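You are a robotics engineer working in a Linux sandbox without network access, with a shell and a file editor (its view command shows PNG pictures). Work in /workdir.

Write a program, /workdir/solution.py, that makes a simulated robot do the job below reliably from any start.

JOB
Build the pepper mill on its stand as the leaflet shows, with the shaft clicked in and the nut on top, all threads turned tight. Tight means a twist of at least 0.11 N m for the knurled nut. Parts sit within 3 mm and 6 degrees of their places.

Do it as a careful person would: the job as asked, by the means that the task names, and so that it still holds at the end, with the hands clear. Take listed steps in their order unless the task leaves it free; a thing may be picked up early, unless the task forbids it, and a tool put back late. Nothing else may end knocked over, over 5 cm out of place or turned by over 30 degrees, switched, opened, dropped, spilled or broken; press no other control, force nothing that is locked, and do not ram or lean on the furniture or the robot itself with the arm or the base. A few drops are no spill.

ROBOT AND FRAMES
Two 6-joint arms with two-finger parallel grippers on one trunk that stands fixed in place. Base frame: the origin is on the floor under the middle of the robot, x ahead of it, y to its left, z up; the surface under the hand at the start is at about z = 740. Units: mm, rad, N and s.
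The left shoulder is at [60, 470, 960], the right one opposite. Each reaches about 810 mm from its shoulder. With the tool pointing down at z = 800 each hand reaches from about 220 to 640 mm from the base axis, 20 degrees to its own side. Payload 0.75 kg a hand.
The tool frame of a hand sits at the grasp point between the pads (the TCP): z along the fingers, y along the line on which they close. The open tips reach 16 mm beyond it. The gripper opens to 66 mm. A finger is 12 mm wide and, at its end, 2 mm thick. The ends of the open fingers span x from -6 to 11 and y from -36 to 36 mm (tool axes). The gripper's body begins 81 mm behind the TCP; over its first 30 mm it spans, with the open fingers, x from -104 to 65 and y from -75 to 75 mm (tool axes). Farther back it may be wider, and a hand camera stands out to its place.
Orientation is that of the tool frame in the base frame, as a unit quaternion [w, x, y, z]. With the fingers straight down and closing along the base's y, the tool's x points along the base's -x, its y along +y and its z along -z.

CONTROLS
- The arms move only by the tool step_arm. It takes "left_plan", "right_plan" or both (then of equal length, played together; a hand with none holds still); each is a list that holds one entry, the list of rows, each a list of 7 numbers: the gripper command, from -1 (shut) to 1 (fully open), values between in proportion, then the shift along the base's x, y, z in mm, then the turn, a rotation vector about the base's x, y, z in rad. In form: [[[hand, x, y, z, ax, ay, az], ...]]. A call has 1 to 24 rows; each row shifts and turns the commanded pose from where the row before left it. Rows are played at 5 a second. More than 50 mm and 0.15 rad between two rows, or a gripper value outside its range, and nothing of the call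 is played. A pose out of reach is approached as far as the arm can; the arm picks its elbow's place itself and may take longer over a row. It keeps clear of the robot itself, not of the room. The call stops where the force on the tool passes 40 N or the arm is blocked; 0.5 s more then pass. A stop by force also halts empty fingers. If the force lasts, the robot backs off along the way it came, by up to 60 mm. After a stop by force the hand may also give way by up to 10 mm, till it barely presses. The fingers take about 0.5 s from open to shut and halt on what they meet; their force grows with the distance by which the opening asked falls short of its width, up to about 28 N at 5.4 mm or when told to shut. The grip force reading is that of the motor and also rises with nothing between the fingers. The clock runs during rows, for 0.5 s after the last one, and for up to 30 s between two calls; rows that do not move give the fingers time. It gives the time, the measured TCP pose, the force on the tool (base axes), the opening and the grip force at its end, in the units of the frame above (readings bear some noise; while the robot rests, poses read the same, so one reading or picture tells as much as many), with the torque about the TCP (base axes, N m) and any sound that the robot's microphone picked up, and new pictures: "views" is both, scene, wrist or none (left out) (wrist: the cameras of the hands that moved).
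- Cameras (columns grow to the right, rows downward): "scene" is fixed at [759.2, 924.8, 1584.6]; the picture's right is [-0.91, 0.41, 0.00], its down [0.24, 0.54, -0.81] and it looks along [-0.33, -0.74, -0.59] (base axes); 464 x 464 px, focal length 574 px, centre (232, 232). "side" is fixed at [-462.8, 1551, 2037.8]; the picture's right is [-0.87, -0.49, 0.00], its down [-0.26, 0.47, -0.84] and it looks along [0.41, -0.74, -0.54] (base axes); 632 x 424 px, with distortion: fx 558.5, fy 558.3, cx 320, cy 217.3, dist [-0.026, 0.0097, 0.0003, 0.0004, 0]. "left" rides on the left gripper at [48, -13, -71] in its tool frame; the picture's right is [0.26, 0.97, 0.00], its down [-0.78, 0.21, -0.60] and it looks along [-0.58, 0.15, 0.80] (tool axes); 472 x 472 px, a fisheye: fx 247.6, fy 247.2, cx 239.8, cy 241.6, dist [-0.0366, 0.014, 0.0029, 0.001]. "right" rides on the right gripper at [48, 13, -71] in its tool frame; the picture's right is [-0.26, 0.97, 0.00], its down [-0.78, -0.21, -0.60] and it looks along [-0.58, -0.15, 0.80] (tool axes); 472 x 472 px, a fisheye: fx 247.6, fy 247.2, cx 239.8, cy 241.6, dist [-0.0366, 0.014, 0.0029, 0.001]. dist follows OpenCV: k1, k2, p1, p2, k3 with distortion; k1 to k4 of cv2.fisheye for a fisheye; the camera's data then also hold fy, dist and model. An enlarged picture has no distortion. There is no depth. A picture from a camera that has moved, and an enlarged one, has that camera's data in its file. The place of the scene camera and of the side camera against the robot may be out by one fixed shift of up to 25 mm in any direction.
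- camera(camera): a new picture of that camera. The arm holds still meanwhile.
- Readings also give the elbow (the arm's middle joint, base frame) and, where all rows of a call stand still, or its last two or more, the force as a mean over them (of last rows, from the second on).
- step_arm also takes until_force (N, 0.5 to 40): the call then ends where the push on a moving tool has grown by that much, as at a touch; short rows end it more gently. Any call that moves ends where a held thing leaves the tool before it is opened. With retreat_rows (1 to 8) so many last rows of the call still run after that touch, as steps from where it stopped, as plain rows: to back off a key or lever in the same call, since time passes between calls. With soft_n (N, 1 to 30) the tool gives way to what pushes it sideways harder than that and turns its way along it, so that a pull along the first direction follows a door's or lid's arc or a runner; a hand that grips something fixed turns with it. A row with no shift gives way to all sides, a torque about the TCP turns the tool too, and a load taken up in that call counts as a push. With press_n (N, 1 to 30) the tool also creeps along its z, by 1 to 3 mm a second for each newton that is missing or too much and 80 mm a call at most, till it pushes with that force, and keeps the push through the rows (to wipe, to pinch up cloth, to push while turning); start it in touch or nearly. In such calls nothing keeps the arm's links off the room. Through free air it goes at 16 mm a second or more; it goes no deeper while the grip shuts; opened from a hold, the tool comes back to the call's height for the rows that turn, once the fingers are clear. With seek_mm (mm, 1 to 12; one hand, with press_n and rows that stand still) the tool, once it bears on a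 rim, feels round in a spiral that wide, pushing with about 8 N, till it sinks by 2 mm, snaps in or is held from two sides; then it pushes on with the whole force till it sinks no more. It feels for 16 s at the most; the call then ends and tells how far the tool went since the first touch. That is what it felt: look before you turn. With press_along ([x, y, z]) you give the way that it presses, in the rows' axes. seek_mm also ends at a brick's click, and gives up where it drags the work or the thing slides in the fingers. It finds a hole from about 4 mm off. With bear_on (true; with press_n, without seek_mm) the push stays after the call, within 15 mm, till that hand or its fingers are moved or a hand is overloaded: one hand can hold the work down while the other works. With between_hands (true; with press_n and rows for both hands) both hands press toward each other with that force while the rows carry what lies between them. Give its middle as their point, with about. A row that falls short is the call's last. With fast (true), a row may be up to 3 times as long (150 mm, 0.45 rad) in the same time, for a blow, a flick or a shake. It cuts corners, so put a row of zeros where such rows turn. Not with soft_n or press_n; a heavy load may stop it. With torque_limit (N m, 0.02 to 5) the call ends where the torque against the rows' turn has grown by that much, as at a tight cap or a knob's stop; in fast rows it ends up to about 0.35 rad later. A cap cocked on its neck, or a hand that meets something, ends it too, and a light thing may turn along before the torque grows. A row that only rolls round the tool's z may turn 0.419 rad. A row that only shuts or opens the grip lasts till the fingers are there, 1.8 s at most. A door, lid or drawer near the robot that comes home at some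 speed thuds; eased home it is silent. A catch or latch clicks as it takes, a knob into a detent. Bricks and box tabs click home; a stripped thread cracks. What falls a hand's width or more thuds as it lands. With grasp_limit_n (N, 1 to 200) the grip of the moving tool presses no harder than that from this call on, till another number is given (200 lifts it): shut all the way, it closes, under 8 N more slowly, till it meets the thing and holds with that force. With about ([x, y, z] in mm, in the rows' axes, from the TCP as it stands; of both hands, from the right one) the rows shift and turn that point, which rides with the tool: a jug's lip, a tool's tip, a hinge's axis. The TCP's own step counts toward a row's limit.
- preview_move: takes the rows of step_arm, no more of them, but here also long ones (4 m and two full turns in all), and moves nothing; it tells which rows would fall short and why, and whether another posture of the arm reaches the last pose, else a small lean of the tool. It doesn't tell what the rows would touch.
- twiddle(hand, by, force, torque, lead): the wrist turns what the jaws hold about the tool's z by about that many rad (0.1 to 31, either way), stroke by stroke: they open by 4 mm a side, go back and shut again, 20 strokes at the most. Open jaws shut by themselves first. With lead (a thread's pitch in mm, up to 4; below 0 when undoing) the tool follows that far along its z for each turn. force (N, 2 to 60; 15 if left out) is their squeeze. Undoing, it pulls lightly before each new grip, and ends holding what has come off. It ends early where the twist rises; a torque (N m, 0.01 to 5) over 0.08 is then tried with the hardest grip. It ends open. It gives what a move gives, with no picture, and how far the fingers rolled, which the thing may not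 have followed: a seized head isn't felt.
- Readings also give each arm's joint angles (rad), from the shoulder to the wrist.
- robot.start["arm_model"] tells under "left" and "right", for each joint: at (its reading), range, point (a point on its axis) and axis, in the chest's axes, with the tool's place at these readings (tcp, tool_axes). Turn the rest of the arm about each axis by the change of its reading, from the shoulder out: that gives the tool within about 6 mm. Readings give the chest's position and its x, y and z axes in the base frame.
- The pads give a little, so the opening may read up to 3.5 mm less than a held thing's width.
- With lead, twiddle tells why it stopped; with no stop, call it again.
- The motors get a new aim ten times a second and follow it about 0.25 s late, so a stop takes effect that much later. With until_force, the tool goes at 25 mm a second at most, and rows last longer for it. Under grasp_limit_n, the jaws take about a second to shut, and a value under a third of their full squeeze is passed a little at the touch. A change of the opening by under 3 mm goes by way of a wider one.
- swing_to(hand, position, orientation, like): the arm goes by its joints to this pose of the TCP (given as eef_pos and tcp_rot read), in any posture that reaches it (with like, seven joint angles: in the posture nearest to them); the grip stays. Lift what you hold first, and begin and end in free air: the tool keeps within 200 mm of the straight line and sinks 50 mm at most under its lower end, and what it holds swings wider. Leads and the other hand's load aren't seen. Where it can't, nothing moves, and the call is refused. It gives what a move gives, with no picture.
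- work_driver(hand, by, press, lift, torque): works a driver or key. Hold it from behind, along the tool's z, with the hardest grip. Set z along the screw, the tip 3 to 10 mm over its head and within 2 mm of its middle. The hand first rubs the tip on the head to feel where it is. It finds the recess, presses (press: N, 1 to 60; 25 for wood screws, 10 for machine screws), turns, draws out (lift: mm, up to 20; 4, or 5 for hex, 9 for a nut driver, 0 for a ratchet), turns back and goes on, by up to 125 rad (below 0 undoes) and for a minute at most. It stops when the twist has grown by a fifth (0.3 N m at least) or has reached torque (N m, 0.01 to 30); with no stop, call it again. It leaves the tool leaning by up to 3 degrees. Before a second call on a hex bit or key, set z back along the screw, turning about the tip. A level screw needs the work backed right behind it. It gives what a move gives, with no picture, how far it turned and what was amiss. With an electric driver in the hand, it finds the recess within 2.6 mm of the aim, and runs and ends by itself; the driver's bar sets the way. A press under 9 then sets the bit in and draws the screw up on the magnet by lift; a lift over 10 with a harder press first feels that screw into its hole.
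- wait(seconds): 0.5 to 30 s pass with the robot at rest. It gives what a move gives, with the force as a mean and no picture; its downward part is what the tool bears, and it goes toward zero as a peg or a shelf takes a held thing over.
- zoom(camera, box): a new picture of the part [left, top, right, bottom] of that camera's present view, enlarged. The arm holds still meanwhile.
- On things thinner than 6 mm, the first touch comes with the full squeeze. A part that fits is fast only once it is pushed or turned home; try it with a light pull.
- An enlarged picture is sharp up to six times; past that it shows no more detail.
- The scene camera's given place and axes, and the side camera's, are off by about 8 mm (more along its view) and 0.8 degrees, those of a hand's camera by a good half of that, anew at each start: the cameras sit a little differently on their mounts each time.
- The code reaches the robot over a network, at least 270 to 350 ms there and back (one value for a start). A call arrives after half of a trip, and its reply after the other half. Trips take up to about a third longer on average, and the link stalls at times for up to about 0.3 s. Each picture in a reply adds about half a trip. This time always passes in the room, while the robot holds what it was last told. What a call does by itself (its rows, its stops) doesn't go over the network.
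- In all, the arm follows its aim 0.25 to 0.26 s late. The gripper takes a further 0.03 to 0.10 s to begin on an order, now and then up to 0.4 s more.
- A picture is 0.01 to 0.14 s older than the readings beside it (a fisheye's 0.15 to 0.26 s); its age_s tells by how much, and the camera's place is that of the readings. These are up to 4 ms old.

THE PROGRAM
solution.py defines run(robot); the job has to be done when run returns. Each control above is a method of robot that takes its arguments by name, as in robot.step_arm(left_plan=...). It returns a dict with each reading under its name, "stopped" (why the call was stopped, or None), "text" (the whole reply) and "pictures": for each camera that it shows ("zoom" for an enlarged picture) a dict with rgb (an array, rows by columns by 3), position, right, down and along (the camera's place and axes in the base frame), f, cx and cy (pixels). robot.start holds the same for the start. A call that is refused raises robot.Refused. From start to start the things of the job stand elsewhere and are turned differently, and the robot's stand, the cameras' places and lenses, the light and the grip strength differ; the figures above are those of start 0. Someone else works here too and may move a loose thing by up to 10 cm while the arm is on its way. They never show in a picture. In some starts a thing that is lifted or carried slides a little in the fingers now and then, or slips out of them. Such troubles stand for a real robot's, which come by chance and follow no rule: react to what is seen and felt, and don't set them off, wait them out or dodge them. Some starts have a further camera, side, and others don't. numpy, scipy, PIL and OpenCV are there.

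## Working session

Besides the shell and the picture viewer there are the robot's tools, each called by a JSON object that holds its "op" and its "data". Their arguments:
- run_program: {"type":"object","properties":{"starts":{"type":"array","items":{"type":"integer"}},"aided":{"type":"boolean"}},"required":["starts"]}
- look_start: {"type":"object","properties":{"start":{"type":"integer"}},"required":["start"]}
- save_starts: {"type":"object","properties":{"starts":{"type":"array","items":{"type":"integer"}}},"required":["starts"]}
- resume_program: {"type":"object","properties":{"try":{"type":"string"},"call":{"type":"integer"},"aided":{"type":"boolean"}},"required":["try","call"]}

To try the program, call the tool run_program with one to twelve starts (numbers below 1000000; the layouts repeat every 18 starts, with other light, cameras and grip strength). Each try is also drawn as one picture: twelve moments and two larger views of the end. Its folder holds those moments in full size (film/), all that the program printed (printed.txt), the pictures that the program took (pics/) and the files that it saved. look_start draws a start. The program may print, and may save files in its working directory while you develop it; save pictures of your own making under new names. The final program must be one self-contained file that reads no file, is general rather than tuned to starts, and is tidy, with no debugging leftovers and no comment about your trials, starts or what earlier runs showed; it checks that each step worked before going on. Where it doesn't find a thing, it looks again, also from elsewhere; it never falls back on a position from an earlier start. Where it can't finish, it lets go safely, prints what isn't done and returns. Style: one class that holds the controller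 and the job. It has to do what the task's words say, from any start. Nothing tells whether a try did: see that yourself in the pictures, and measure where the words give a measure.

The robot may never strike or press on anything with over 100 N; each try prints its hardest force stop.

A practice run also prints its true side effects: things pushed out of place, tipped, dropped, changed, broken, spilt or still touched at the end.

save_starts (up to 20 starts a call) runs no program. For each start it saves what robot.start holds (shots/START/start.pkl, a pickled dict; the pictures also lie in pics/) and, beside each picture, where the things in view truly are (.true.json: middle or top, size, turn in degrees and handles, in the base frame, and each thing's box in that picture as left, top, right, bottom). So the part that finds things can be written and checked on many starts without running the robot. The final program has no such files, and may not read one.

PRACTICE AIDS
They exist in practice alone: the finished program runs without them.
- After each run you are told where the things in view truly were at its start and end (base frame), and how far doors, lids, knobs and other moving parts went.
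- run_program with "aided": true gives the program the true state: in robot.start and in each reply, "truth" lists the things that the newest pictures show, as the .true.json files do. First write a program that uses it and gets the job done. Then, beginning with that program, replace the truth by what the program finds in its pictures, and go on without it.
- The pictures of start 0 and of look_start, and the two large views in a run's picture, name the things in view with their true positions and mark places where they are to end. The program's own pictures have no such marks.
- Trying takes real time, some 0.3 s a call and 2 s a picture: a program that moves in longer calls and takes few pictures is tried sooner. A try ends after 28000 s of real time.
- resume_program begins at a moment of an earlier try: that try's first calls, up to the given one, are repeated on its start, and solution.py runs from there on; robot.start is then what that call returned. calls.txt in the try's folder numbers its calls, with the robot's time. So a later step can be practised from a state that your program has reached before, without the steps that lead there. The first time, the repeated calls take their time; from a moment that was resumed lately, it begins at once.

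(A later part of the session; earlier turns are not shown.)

```bash
cd /workdir && cat src/a_geo.py src/b_cal.py src/c_shape.py
```

```text
"""Builds the pepper mill with two soft arms and their hand cameras.

Lengths are in mm. A pose is a 4 x 4 matrix in the base frame.
"""
import contextlib
import itertools
import re
from types import SimpleNamespace

import cv2
import numpy as np
from scipy import ndimage
from scipy.optimize import linear_sum_assignment
from scipy.spatial import ConvexHull
from scipy.spatial.transform import Rotation

HANDS = ("left", "right")
OTHER = {"left": "right", "right": "left"}
SIDE = {"left": -1.0, "right": 1.0}
UP = np.array([0.0, 0.0, 1.0])

# ------------------------------------------------------------------ geometry


def unit(v):
    v = np.asarray(v, float)
    return v / (np.linalg.norm(v, axis=-1, keepdims=True) + 1e-12)


def pose(place=(0, 0, 0), turn=(0, 0, 0)):
    """The pose with this place and this rotation vector."""
    out = np.eye(4)
    out[:3, :3] = cv2.Rodrigues(np.array(turn, float))[0]
    out[:3, 3] = place
    return out


def turn_of(frame):
    return Rotation.from_matrix(frame[..., :3, :3]).as_rotvec()


def spin(axis, angle):
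    """Turns about a coordinate axis, one for each angle."""
    angle = np.asarray(angle, float)
    out = np.zeros(angle.shape + (4, 4)) + np.eye(4)
    i, j = (axis + 1) % 3, (axis + 2) % 3
    out[..., i, i] = out[..., j, j] = np.cos(angle)
    out[..., j, i] = np.sin(angle)
    out[..., i, j] = -np.sin(angle)
    return out


def shift(x=0.0, y=0.0, z=0.0):
    out = np.eye(4)
    out[:3, 3] = x, y, z
    return out


def inverse(frame):
    return np.linalg.inv(frame)


def apply(frame, points):
    return np.asarray(points, float) @ np.swapaxes(frame[..., :3, :3], -1, -2) + (
        frame[..., None, :3, 3] if frame.ndim > 2 else frame[:3, 3])


def nudged(frame, step):
    """The frame shifted by step[:3] and turned about its own origin by step[3:]."""
    out = pose(turn=step[3:]) @ frame
    out[:3, 3] = frame[:3, 3] + step[:3]
    return out


def gap(start, end):
    """The step that nudges start to end."""
    return np.r_[end[:3, 3] - start[:3, 3], turn_of(end @ inverse(start))]


def between(start, end, count):
    step = gap(start, end)
    return np.array([nudged(start, step * k / count) for k in range(1, count + 1)])


def aligned(frame, axis):
    """The frame turned the shortest way till its z lies along the axis."""
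    normal = np.cross(frame[:3, 2], unit(axis))
    angle = np.arctan2(np.linalg.norm(normal), frame[:3, 2] @ unit(axis))
    normal = unit(normal) if np.linalg.norm(normal) > 1e-6 else frame[:3, 0]
    return nudged(frame, np.r_[0, 0, 0, normal * angle])


def lean_of(frame):
    return np.degrees(np.arccos(np.clip(frame[2, 2], -1, 1)))


def yaw_of(frame):
    return np.arctan2(frame[1, 0] - frame[0, 1], frame[0, 0] + frame[1, 1])


def wrap(angle, period=2 * np.pi):
    return (angle + period / 2) % period - period / 2


def skew(v):
    return np.cross(np.eye(3), v[..., None, :])


def hand_turn(heading, lean, camera_on_top=True):
    """Fingers down, then leant by so many degrees toward the heading (rad)."""
    down = spin(2, heading) @ spin(1, np.pi - np.radians(lean))
    return down @ spin(2, np.pi) if camera_on_top else down


# ------------------------------------------------------------------ the arms

UPPER_ARM = np.array([59.55, 0.0, 300.0])
FOREARM = 300.0
HAND_LENGTH = 199.7
JOINT_LOW = np.array([-3.054, -1.815, 0.035, -3.054, -1.832, -3.054])
JOINT_HIGH = np.array([3.054, 1.221, 3.106, 3.054, 2.199, 3.054])
MAX_OPENING = 66.0


def shoulder_of(hand):
    return np.array([60.0, -470.0 * SIDE[hand], 960.0])


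def links(hand, q):
    """Frames of the upper arm, the forearm, the wrist and the tool."""
    q = np.asarray(q, float)
    side = SIDE[hand]
    upper = shift(*shoulder_of(hand)) @ spin(2, side * q[..., 0]) @ spin(1, q[..., 1])
    fore = upper @ shift(*UPPER_ARM) @ spin(1, q[..., 2])
    wrist = fore @ shift(z=FOREARM) @ spin(2, side * q[..., 3]) @ spin(1, q[..., 4])
    return upper, fore, wrist, wrist @ spin(2, side * q[..., 5]) @ shift(z=HAND_LENGTH)


def forward(hand, q):
    return links(hand, q)[3]


def solve_joints(hand, tool, flip):
    """Joint angles for tool poses, with the wrist bent as flip (1 or -1) says; NaN out of reach."""
    side, length = SIDE[hand], np.linalg.norm(UPPER_ARM)
    crank = np.arctan2(UPPER_ARM[0], UPPER_ARM[2])
    wrist = tool[..., :3, 3] - tool[..., :3, 2] * HAND_LENGTH - shoulder_of(hand)
    cosine = ((wrist ** 2).sum(-1) - length ** 2 - FOREARM ** 2) / (2 * length * FOREARM)
    elbow = np.arccos(np.where(np.abs(cosine) < 1, cosine, np.nan))
    lift = np.arctan2(np.hypot(wrist[..., 0], wrist[..., 1]), wrist[..., 2])
    lift = lift - np.arctan2(FOREARM * np.sin(elbow), length + FOREARM * np.cos(elbow))
    yaw = np.arctan2(wrist[..., 1], wrist[..., 0])
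    rest = spin(1, -lift - elbow) @ spin(2, -yaw) @ tool
    return np.stack([
        side * yaw, lift - crank, elbow + crank,
        side * np.arctan2(flip * rest[..., 1, 2], flip * rest[..., 0, 2]),
        flip * np.arccos(np.clip(rest[..., 2, 2], -1, 1)),
        side * np.arctan2(flip * rest[..., 2, 1], -flip * rest[..., 2, 0])], -1)


def within_range(q, margin=0.08):
    return ((q > JOINT_LOW + margin) & (q < JOINT_HIGH - margin)).all(-1)


def loads(hand, q):
    """The lever of the hand's weight about each joint, in units of 100 mm."""
    upper, fore, wrist, tool = links(hand, q)
    weight = tool[..., :3, 3] - 100 * tool[..., :3, 2] - 30 * tool[..., :3, 0]
    hinges = [(upper, 1), (fore, 1), (fore, 2), (wrist, 1), (tool, 2)]
    levers = [np.cross(weight - f[..., :3, 3], f[..., :3, k])[..., 2] / 100 for f, k in hinges]
    return np.stack([0 * levers[0]] + levers, -1) * [1, 1, 1, SIDE[hand], 1, SIDE[hand]]


def dead_band(hand, q):
    """Middle and half width of the range in which each joint rests beside its command."""
    load = loads(hand, q)
    middle = load * [0, 4.4, 2.2, 2.0, 2.0, 2.0]
    half = np.abs(load) * [0, 3.9, 1.9, 0, 0, 0] + [2.3, 0, 0, 2.8, 4.0, 3.0]
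    return middle / 1000, half / 1000


# ------------------------------------------------------------------ cameras


def camera_frame(picture):
    frame = np.eye(4)
    u, _, v = np.linalg.svd(np.stack([picture[k] for k in ("right", "down", "along")], 1))
    frame[:3, :3] = u @ v
    frame[:3, 3] = picture["position"]
    return frame


def fisheye_radius(angle, dist):
    return angle * (1 + sum(k * angle ** (2 * n + 2) for n, k in enumerate(dist)))


def project(view, points):
    """Pixels (column, row) of points in the base frame."""
    frame = view["frame"]
    local = (np.asarray(points, float) - frame[:3, 3]) @ frame[:3, :3]
    if view.get("model") == "fisheye":
        off = np.linalg.norm(local[..., :2], axis=-1, keepdims=True) + 1e-9
        angle = np.minimum(np.arctan2(off, local[..., 2:]), 1.5)
        flat = local[..., :2] / off * fisheye_radius(angle, view["dist"])
    else:
        flat = local[..., :2] / np.maximum(local[..., 2:], 1e-3)
    return flat * [view["f"], view.get("fy", view["f"])] + [view["cx"] - 0.5, view["cy"] - 0.5]


def bearings(view, pixels):
    """Unit rays through pixels, in the camera's axes."""
    flat = np.asarray(pixels, float) - [view["cx"] - 0.5, view["cy"] - 0.5]
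    flat = flat / [view["f"], view.get("fy", view["f"])]
    if view.get("model") != "fisheye":
        return unit(np.concatenate([flat, np.ones_like(flat[..., :1])], -1))
    radius = np.linalg.norm(flat, axis=-1, keepdims=True) + 1e-9
    angle = radius
    for _ in range(6):
        angle = angle * radius / fisheye_radius(angle, view["dist"])
    return np.concatenate([flat / radius * np.sin(angle), np.cos(angle)], -1)


def on_plane(view, pixels, height):
    """Where the rays through pixels meet the level plane at this height."""
    eye = view["frame"][:3, 3]
    rays = bearings(view, pixels) @ view["frame"][:3, :3].T
    return eye + rays * (height - eye[2]) / np.minimum(rays[..., 2:], -1e-3)


def sample(image, pixels):
    """The image's values at pixels (an array of rows by columns by 2)."""
    return cv2.remap(image, pixels.astype(np.float32), None, cv2.INTER_LINEAR,
                     borderMode=cv2.BORDER_REPLICATE)


# ------------------------------------------------------------------ self-calibration

# An arm's errors: six joint zeros, the bend of five joints under load, the camera's mount.
ERROR_SPREAD = np.r_[np.radians([1, 1, 1, 3, 3, 3]), np.radians([0.05, 0.05, 0.1, 0.1, 0.1]),
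                     4, 4, 4, np.radians([0.5, 0.5, 0.5])]


def true_joints(hand, q, errors):
    return q + errors[:6] + loads(hand, q) * np.r_[0, errors[6:11]]


def true_camera(view, errors):
    """Where a hand's camera was for this view, given the errors of its arm."""
    hand, q = view["hand"], view["q"]
    tool = forward(hand, true_joints(hand, q, errors))
    return tool @ nudged(inverse(forward(hand, q)) @ view["read"], errors[11:])


def feature_tracks(views):
    """Rows of (view, point, ray in the camera's axes) for spots that several views show."""
    sift, matcher = cv2.SIFT_create(900, contrastThreshold=0.012), cv2.BFMatcher()
    rays, marks = [], []
    for view in views:
        spots, mark = sift.detectAndCompute(cv2.cvtColor(view["rgb"], cv2.COLOR_RGB2GRAY), view["free"])
        rays.append(bearings(view, np.array([s.pt for s in spots]) - 0.25))
        marks.append(np.sqrt(mark / mark.sum(1, keepdims=True)))
    group = {}

    def root(key):
        while group.setdefault(key, key) != key:
            key = group[key]
        return key

    for i, j in itertools.combinations(range(len(views)), 2):
        first, second = views[i]["read"], views[j]["read"]
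        pairs = np.array([(a.queryIdx, a.trainIdx) for a, b in matcher.knnMatch(marks[i], marks[j], 2)
                          if a.distance < 0.8 * b.distance], int).reshape(-1, 2)
        a, b = rays[i][pairs[:, 0]], rays[j][pairs[:, 1]]
        normal = unit(np.cross(second[:3, 3] - first[:3, 3], a @ first[:3, :3].T))
        near = np.abs((normal * (b @ second[:3, :3].T)).sum(1)) < 0.2
        if near.sum() < 14:
            continue
        a, b = a[near], b[near]
        good = cv2.findEssentialMat(a[:, :2] / a[:, 2:], b[:, :2] / b[:, 2:], np.eye(3),
                                    cv2.USAC_DEFAULT, 0.999, 0.003)[1]
        if good is not None and good.sum() >= 12:
            for u, v in pairs[near][good[:, 0] > 0]:
                group[root((i, u))] = root((j, v))
    tracks = {}
    for key in list(group):
        tracks.setdefault(root(key), []).append(key)
    tracks = [t for t in tracks.values() if len({i for i, _ in t}) == len(t)]
    return np.array([(i, n, *rays[i][u]) for n, t in enumerate(tracks) for i, u in t]).reshape(-1, 5)


def adjust_arms(views, tracks):
    """Bundle adjustment for both arms' errors.

    Gives the errors, their covariance, the points seen and how many of them fit each view.
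    """
    seen, point = tracks[:, 0].astype(int), tracks[:, 1].astype(int)
    size, count = len(ERROR_SPREAD), point.max() + 1
    spread = np.tile(ERROR_SPREAD, 2)
    errors = np.zeros(2 * size)

    def per_point(values):
        total = np.zeros((count,) + values.shape[1:])
        np.add.at(total, point, values)
        return total

    weight = np.ones(len(tracks))
    for tolerance in (0.05, 0.03, 0.02, 0.012, 0.008, 0.005, 0.004, 0.003, 0.002, 0.002, 0.002):
        frames, slopes = np.zeros((len(views), 4, 4)), np.zeros((len(views), 6, 2 * size))
        for n, view in enumerate(views):
            own = HANDS.index(view["hand"]) * size + np.arange(size)
            frames[n] = true_camera(view, errors[own])
            for k, change in zip(own, np.diag(ERROR_SPREAD) * 0.01):
                slopes[n, :, k] = gap(frames[n], true_camera(view, errors[own] + change)) * 100
        eyes = frames[seen, :3, 3]
        rays = np.einsum("nij,nj->ni", frames[seen, :3, :3], tracks[:, 2:])
        across = np.eye(3) - rays[:, :, None] * rays[:, None, :]
        reach = np.full(len(tracks), 500.0)
        for _ in range(3):
            pull = across * (weight / reach ** 2 + 1e-14)[:, None, None]
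            points = np.linalg.solve(per_point(pull) + 1e-16 * np.eye(3), per_point(pull @ eyes[:, :, None]))[..., 0]
            reach = np.maximum(np.linalg.norm(points[point] - eyes, axis=1), 100)
            miss = unit(points[point] - eyes) - rays
            weight = 1 / (1 + (miss ** 2).sum(1) / tolerance ** 2) ** 2
        by_point = across / reach[:, None, None]
        by_error = -by_point @ slopes[seen, :3] + skew(rays) @ slopes[seen, 3:]
        trust = (weight / max(tolerance, 0.003) ** 2)[:, None, None]
        own = np.linalg.inv(per_point(by_point @ by_point * trust) + 1e-8 * np.eye(3))
        mixed = per_point(by_point @ by_error * trust)
        reduced = by_error - by_point @ (own @ mixed)[point]
        reduced, rest = [(x * np.sqrt(trust)).reshape(len(tracks) * 3, -1) for x in (reduced, miss[:, :, None])]
        covariance = np.linalg.inv(reduced.T @ reduced + np.eye(2 * size))
        errors -= spread * (covariance @ (reduced.T @ rest[:, 0] + errors / spread))
    fits = weight > 0.25
    firm = np.bincount(point[fits], minlength=count) >= 3
    return (dict(zip(HANDS, errors.reshape(2, size))), covariance, points[firm],
            np.bincount(seen[fits], minlength=len(views)))


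# ------------------------------------------------------------------ shapes and their edges

GRAIN = 0.25
RING = np.linspace(0, 2 * np.pi, 64, endpoint=False)


# A finger's corners, from its pad outward: as the room that it needs, and as the camera sees it.
FINGER = np.array([(x, y, z) for z, *xs, thick in ((16.5, -4.5, 10, 3.5), (-62, -20, 29, 26))
                   for x in xs for y in (0, thick)])
FINGER_PLANES = np.unique(ConvexHull([(-2.3, 0, 16.3), (9.6, 0, 16.3), (-2.3, 1.8, 16.3), (9.6, 1.8, 16.3),
                                      (-19.5, 2.5, -62), (28, 11, -62), (-19.5, 32, -62), (28, 32, -62)]
                                     ).equations.round(4), axis=0)


def revolved(r, z, angle):
    return np.stack(np.broadcast_arrays(r * np.cos(angle), r * np.sin(angle), z), -1)


def square(width, z, depth=None):
    """The corners of a closed level rectangle round the axis."""
    x, y = width / 2, (depth or width) / 2
    return [(x, y, z), (-x, y, z), (-x, -y, z), (x, -y, z), (x, y, z)]


def solid(outline, wires=(), plain=(), clear=False):
    """A turned part from its half section (r, z; counter-clockwise), with straight edges (wires) added.

    Sides of the section listed in plain hide what lies behind them but show no edge of their own.
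    """
    outline = np.reshape(outline, (-1, 2)).astype(float)
    sides = np.roll(outline, -1, 0) - outline
    normals = unit(sides[:, ::-1] * [1, -1])
    sharp = (normals * np.roll(normals, 1, 0)).sum(1) < 0.82
    blended = unit(normals + np.roll(normals, 1, 0))
    skin = []
    for k, side in enumerate(sides):
        if k not in plain and max(outline[k, 0], outline[k, 0] + side[0]) > 0:
            ends = [normals[k] if sharp[n] else blended[n] for n in (k, (k + 1) % len(sides))]
            share = np.linspace(0, 1, int(np.linalg.norm(side) / np.clip(outline[:, 0].max() / 10, 0.6, 2)) + 2)[:, None]
            skin.append(np.hstack([outline[k] + share * side, unit(ends[0] * (1 - share) + ends[1] * share),
                                   k + 0 * share]))
    edges, tangents = [np.zeros((0, 3))], [np.zeros((0, 3))]
    for k, (r, z) in enumerate(outline):
        if sharp[k] and r > 0 and not {k, (k - 1) % len(sides)} & set(plain):
            around = RING[::1 if r > 9 else 2]
            edges.append(revolved(r, z, around))
            tangents.append(revolved(1, 0, around + np.pi / 2))
    for wire in wires:
        for a, b in itertools.pairwise(np.array(wire, float)):
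            count = int(np.clip(np.linalg.norm(b - a) / 1.2, 2, 40))
            edges.append(a + (b - a) * np.linspace(0.12, 0.88, count)[:, None])
            tangents.append(np.tile(unit(b - a), (count, 1)))
    radius, height = outline.max(0)
    section = np.zeros((int(height / GRAIN) + 6, int(radius / GRAIN) + 4), np.uint8)
    cv2.fillPoly(section, [np.round((outline / GRAIN + [0, 2]) * 16).astype(np.int32)], 1, shift=4)
    section = cv2.erode(section, np.ones((5, 5))).astype(bool) & (not clear)
    return SimpleNamespace(outline=outline, radius=radius, height=height, section=section, wired=len(wires) > 0,
                           skin=np.vstack(skin + [np.zeros((0, 5))]), edges=np.vstack(edges),
                           tangents=np.vstack(tangents))


def hidden_by(shape, frame, points, eye):
    """Which points the shape hides from the eye."""
    local, eye = apply(inverse(frame), points), apply(inverse(frame), eye)
    rays = unit(eye - local)
    top = (shape.height * (rays[:, 2] > 0) - local[:, 2]) / (rays[:, 2] + 1e-9)
    flat = (rays[:, :2] ** 2).sum(1) + 1e-9
    nearest = -(local[:, :2] * rays[:, :2]).sum(1) / flat
    chord = np.sqrt(np.maximum(nearest ** 2 - ((local[:, :2] ** 2).sum(1) - shape.radius ** 2) / flat, 0))
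    first = np.maximum.reduce([nearest - chord, top - shape.height / (np.abs(rays[:, 2]) + 1e-9), 0 * top + 0.6])
    last = np.maximum(np.minimum(nearest + chord, top), first)
    steps = first[:, None] + (last - first)[:, None] * np.linspace(0, 1, 28) ** 1.5
    x, y, z = (local[:, k, None] + rays[:, k, None] * steps for k in range(3))
    rows, columns = shape.section.shape
    return shape.section[np.clip(z / GRAIN + 2.5, 0, rows - 1).astype(int),
                         np.minimum(np.sqrt(x * x + y * y) / GRAIN + 0.5, columns - 1).astype(int)].any(1)


def behind_fingers(view, points):
    """Which points the fingers of the hand that took the view hide."""
    back = inverse(view["tool"])
    local, eye = apply(back, points), apply(back, view["frame"][:3, 3])
    hidden = np.zeros(local.shape[:-1], bool)
    for side in (1, -1):
        normals = FINGER_PLANES[:, :3] * [1, side, 1]
        levels = FINGER_PLANES[:, 3] - FINGER_PLANES[:, 1] * (view["opening"] / 2 + 0.5 + 0.8 * side)
        near, far = normals @ eye + levels, local @ normals.T + levels
        cut = near / (near - far + 1e-9)
        hidden |= np.where(far < near, cut, 0).max(-1) < np.where(far >= near, cut, 1).min(-1).clip(max=1)
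    return hidden


def in_picture(view, pixels, border=3):
    return ((pixels > border) & (pixels < np.array(view["rgb"].shape[1::-1]) - 1 - border)).all(-1)


def in_sight(view, points):
    """Which points the view shows, clear of the fingers and of what they hold."""
    flat = np.reshape(points, (-1, 3))
    clear = in_picture(view, project(view, flat)) & ~behind_fingers(view, flat)
    clear &= np.linalg.norm(flat - view["frame"][:3, 3], axis=1) > 45
    for shape, frame in view.get("blockers", ()):
        clear &= ~hidden_by(shape, frame, flat, view["frame"][:3, 3])
    return clear.reshape(np.shape(points)[:-1])


def free_pixels(view):
    """A mask of the pixels that show the room and not the hand."""
    rows, columns = view["rgb"].shape[:2]
    rays = bearings(view, np.dstack(np.meshgrid(np.arange(2, columns, 4), np.arange(2, rows, 4))))
    points = apply(view["frame"], rays * 300)
    free = ~behind_fingers(view, points) & (apply(inverse(view["tool"]), points)[..., 2] > 0) & (rays[..., 2] > 0.45)
    return cv2.resize(cv2.erode(free.astype(np.uint8), np.ones((7, 7))), (columns, rows),
                      interpolation=cv2.INTER_NEAREST)


def contour(shape, eye):
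    """Points where the shape's skin turns away from the eye, and their tangents, in its own frame."""
    r, z, out, up, side = shape.skin.T
    distance, bearing = np.hypot(eye[0], eye[1]) + 1e-6, np.arctan2(eye[1], eye[0])
    level = up * (eye[2] - z) - out * r
    cosine = -level / (out * distance + 1e-9)
    rows = np.flatnonzero(np.abs(cosine) < 1)
    facing = level[:, None] + out[:, None] * distance * np.cos(RING)
    k, n = np.nonzero((facing[:-1] * facing[1:] < 0) & (side[:-1] == side[1:])[:, None])
    share = (facing[k, n] / (facing[k, n] - facing[k + 1, n]))[:, None]
    spots = np.vstack([shape.skin[rows], shape.skin[rows], shape.skin[k] * (1 - share) + shape.skin[k + 1] * share])
    angles = bearing + np.r_[np.arccos(cosine[rows]), -np.arccos(cosine[rows]), RING[n]]
    points = revolved(spots[:, 0], spots[:, 1], angles)
    return points, unit(np.cross(revolved(spots[:, 2], spots[:, 3], angles), eye - points))


def visible_edges(shape, frame, view):
    """The edges that the view should show: points (base frame), their pixels and their normals there."""
    eye = view["frame"][:3, 3]
    points, tangents = contour(shape, apply(inverse(frame), eye))
    points = apply(frame, np.vstack([points, shape.edges]))
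    tangents = np.vstack([tangents, shape.tangents]) @ frame[:3, :3].T
    keep = in_sight(view, points) & (np.abs((unit(points - eye) * tangents).sum(1)) < 0.97)
    keep[keep] = ~hidden_by(shape, frame, points[keep], eye)
    points, pixels = points[keep], project(view, points[keep])
    along = unit(project(view, points + 0.05 * tangents[keep]) - pixels)
    return points, pixels, along[:, ::-1] * [1, -1]


# ------------------------------------------------------------------ fitting shapes to pictures


def redrawn(view, key, draw, factor=1.0):
    """The view with its picture changed by draw, and scaled by the factor."""
    if key not in view:
        view[key] = {k: v for k, v in view.items() if isinstance(k, str) and k not in ("slopes", "maps")}
        view[key].update({k: view[k] * factor for k in ("f", "fy", "cx", "cy") if k in view}, rgb=draw(view["rgb"]))
    return view[key]


def shrunk(view, point, size):
    """The view at about so many mm a pixel at this point."""
    factor = 2 ** (round(3 * np.log2(pixel_size(view, point) / size)) / 3)
    return view if factor > 0.75 else redrawn(view, ("shrunk", factor), lambda rgb: cv2.resize(
        rgb, None, fx=factor, fy=factor, interpolation=cv2.INTER_AREA), factor)


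def slopes_of(view):
    """The colour gradients of a view, in hundredths of what counts as a faint edge."""
    if "slopes" not in view:
        tone = cv2.GaussianBlur(np.log(view["rgb"].astype(np.float32) + 30), (0, 0), 1.0)
        slopes = [cv2.Sobel(tone, -1, n, 1 - n) for n in (1, 0)]
        faint = 2.5 * np.median(np.sqrt(sum((s * s).sum(-1) for s in slopes))) + 0.03
        view["slopes"] = [(s * (100 / faint)).astype(np.int16) for s in slopes]
    return view["slopes"]


def edge_strength(by_x, by_y, nx, ny):
    """How strongly the gradients speak for an edge with this normal; 1 for a faint one."""
    power = ((by_x * nx + by_y * ny) ** 2).sum(-1) - 2 * ((by_y * nx - by_x * ny) ** 2).sum(-1)
    return np.maximum(power, 0) / 10000


def edge_pull(view, pixels, normals, reach):
    """For each edge point, how far along its normal (pixels) the picture's edge lies, and how surely."""
    steps = np.arange(-int(2.5 * reach) - 2, int(2.5 * reach) + 3)
    spots = pixels[:, None] + steps[:, None] * normals[:, None]
    power = edge_strength(*(sample(s, spots) for s in slopes_of(view)), *normals.T[:, :, None, None])
    before, here, after = (np.sqrt(power[:, k:power.shape[1] - 2 + k]) for k in range(3))
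    peak = (here > before) & (here >= after)
    offset = steps[1:-1] + peak * (after - before) / (4 * here - 2 * before - 2 * after + 1e-6)
    weight = peak * here ** 2 / (1 + here ** 2) * np.exp(-0.5 * (offset / reach) ** 2)
    sure = weight.max(1)
    weight = weight * np.sqrt(here)
    return (weight * offset).sum(1) / (weight.sum(1) + 1e-9), sure


def pixel_size(view, point):
    return np.linalg.norm(point - view["frame"][:3, 3], axis=-1) / view["f"]


def fit(shape, frame, views, prior=None, reaches=(1.6, 1.2, 0.9, 0.7, 0.5, 0.4, 0.3, 0.3), slack=0.002):
    """Moves the frame till the shape's edges lie on those of the views, whose aim may be out by slack (rad).

    The prior gives, for a frame, its misfits in units of their tolerance. The search reaches so many mm,
    round by round. Gives the frame and the share of its edges that the views bear out.
    """
    probes = np.diag([0.05, 0.05, 0.05, 0.002, 0.002, 0.002])
    stiffness = np.repeat([1 / (slack * view["f"]) ** 2 for view in views], 2)
    aims, shares = np.zeros(len(stiffness)), []
    for reach in reaches:
        normal, pull = np.diag(np.r_[0.01, 0.01, 0.01, 8, 8, 8, stiffness]), np.r_[np.zeros(6), -stiffness * aims]
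        moves = np.array([nudged(frame, probe) for probe in probes])
        shares = []
        for n, view in enumerate(views):
            points, pixels, normals = visible_edges(shape, frame, view)
            if len(points) < 12:
                continue
            size = pixel_size(view, points.mean(0))
            offset, sure = edge_pull(view, pixels + aims[2 * n:2 * n + 2], normals, max(reach / size, 0.9))
            slope = np.zeros((len(points), len(pull)))
            moved = project(view, apply(moves @ inverse(frame), points)) - pixels
            slope[:, :6] = (moved * normals).sum(-1).T / np.diag(probes)
            slope[:, 6 + 2 * n:8 + 2 * n] = normals
            weight = sure * min(1, 60 / len(points)) / (0.2 + (0.15 / size) ** 2)
            normal += slope.T @ (slope * weight[:, None])
            pull += 1.4 * slope.T @ (weight * offset)
            shares.append(sure)
        if prior is not None:
            misfit = np.atleast_1d(prior(frame))
            slope = (np.array([np.atleast_1d(prior(move)) for move in moves]) - misfit).T / np.diag(probes)
            normal[:6, :6] += slope.T @ slope
            pull[:6] -= slope.T @ misfit
        step = np.linalg.solve(normal, pull)
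        frame, aims = nudged(frame, step[:6]), aims + step[6:]
    return frame, float(np.concatenate(shares).mean()) if shares else 0.0


def edge_maps(view):
    """For eight directions of the normal, how surely (in per cent) each pixel lies on such an edge."""
    if "maps" not in view:
        maps = []
        for angle in np.arange(8, dtype=np.float32) * np.float32(np.pi / 8):
            power = edge_strength(*slopes_of(view), np.cos(angle), np.sin(angle))
            strength = power / (0.6 + power)
            maps.append(strength - 0.8 * cv2.GaussianBlur(strength, (0, 0), 6))
        view["maps"] = np.rint(100 * np.array(maps)).astype(np.int8)
    return view["maps"]


def sweep(shape, frame, views, shifts, doubt=30):
    """How well the views bear out the shape's edges at each of these shifts of the frame.

    So many edge points (doubt) are counted as missing, so that a pose that shows more edges wins.
    """
    total, count = np.zeros(len(shifts)), 0
    for view in views:
        points, pixels, normals = visible_edges(shape, frame, view)
        if len(points) == 0:
            continue
        middle = points.mean(0)
        moved = np.rint(project(view, middle + shifts) - project(view, middle)).astype(np.int32)
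        pixels, maps = np.rint(pixels).astype(np.int32), edge_maps(view)
        layer = np.rint(np.arctan2(normals[:, 1], normals[:, 0]) * 8 / np.pi).astype(np.int32) % 8
        rows, columns = maps.shape[1:]
        start = np.unique((layer * rows + pixels[:, 1]) * columns + pixels[:, 0])
        some = start[::len(start) // 110 + 1, None]
        total += maps.take(some + (moved[:, 1] * columns + moved[:, 0]), mode="clip").mean(0) * len(start)
        count += len(start)
    return total / (count + doubt) / 100
```

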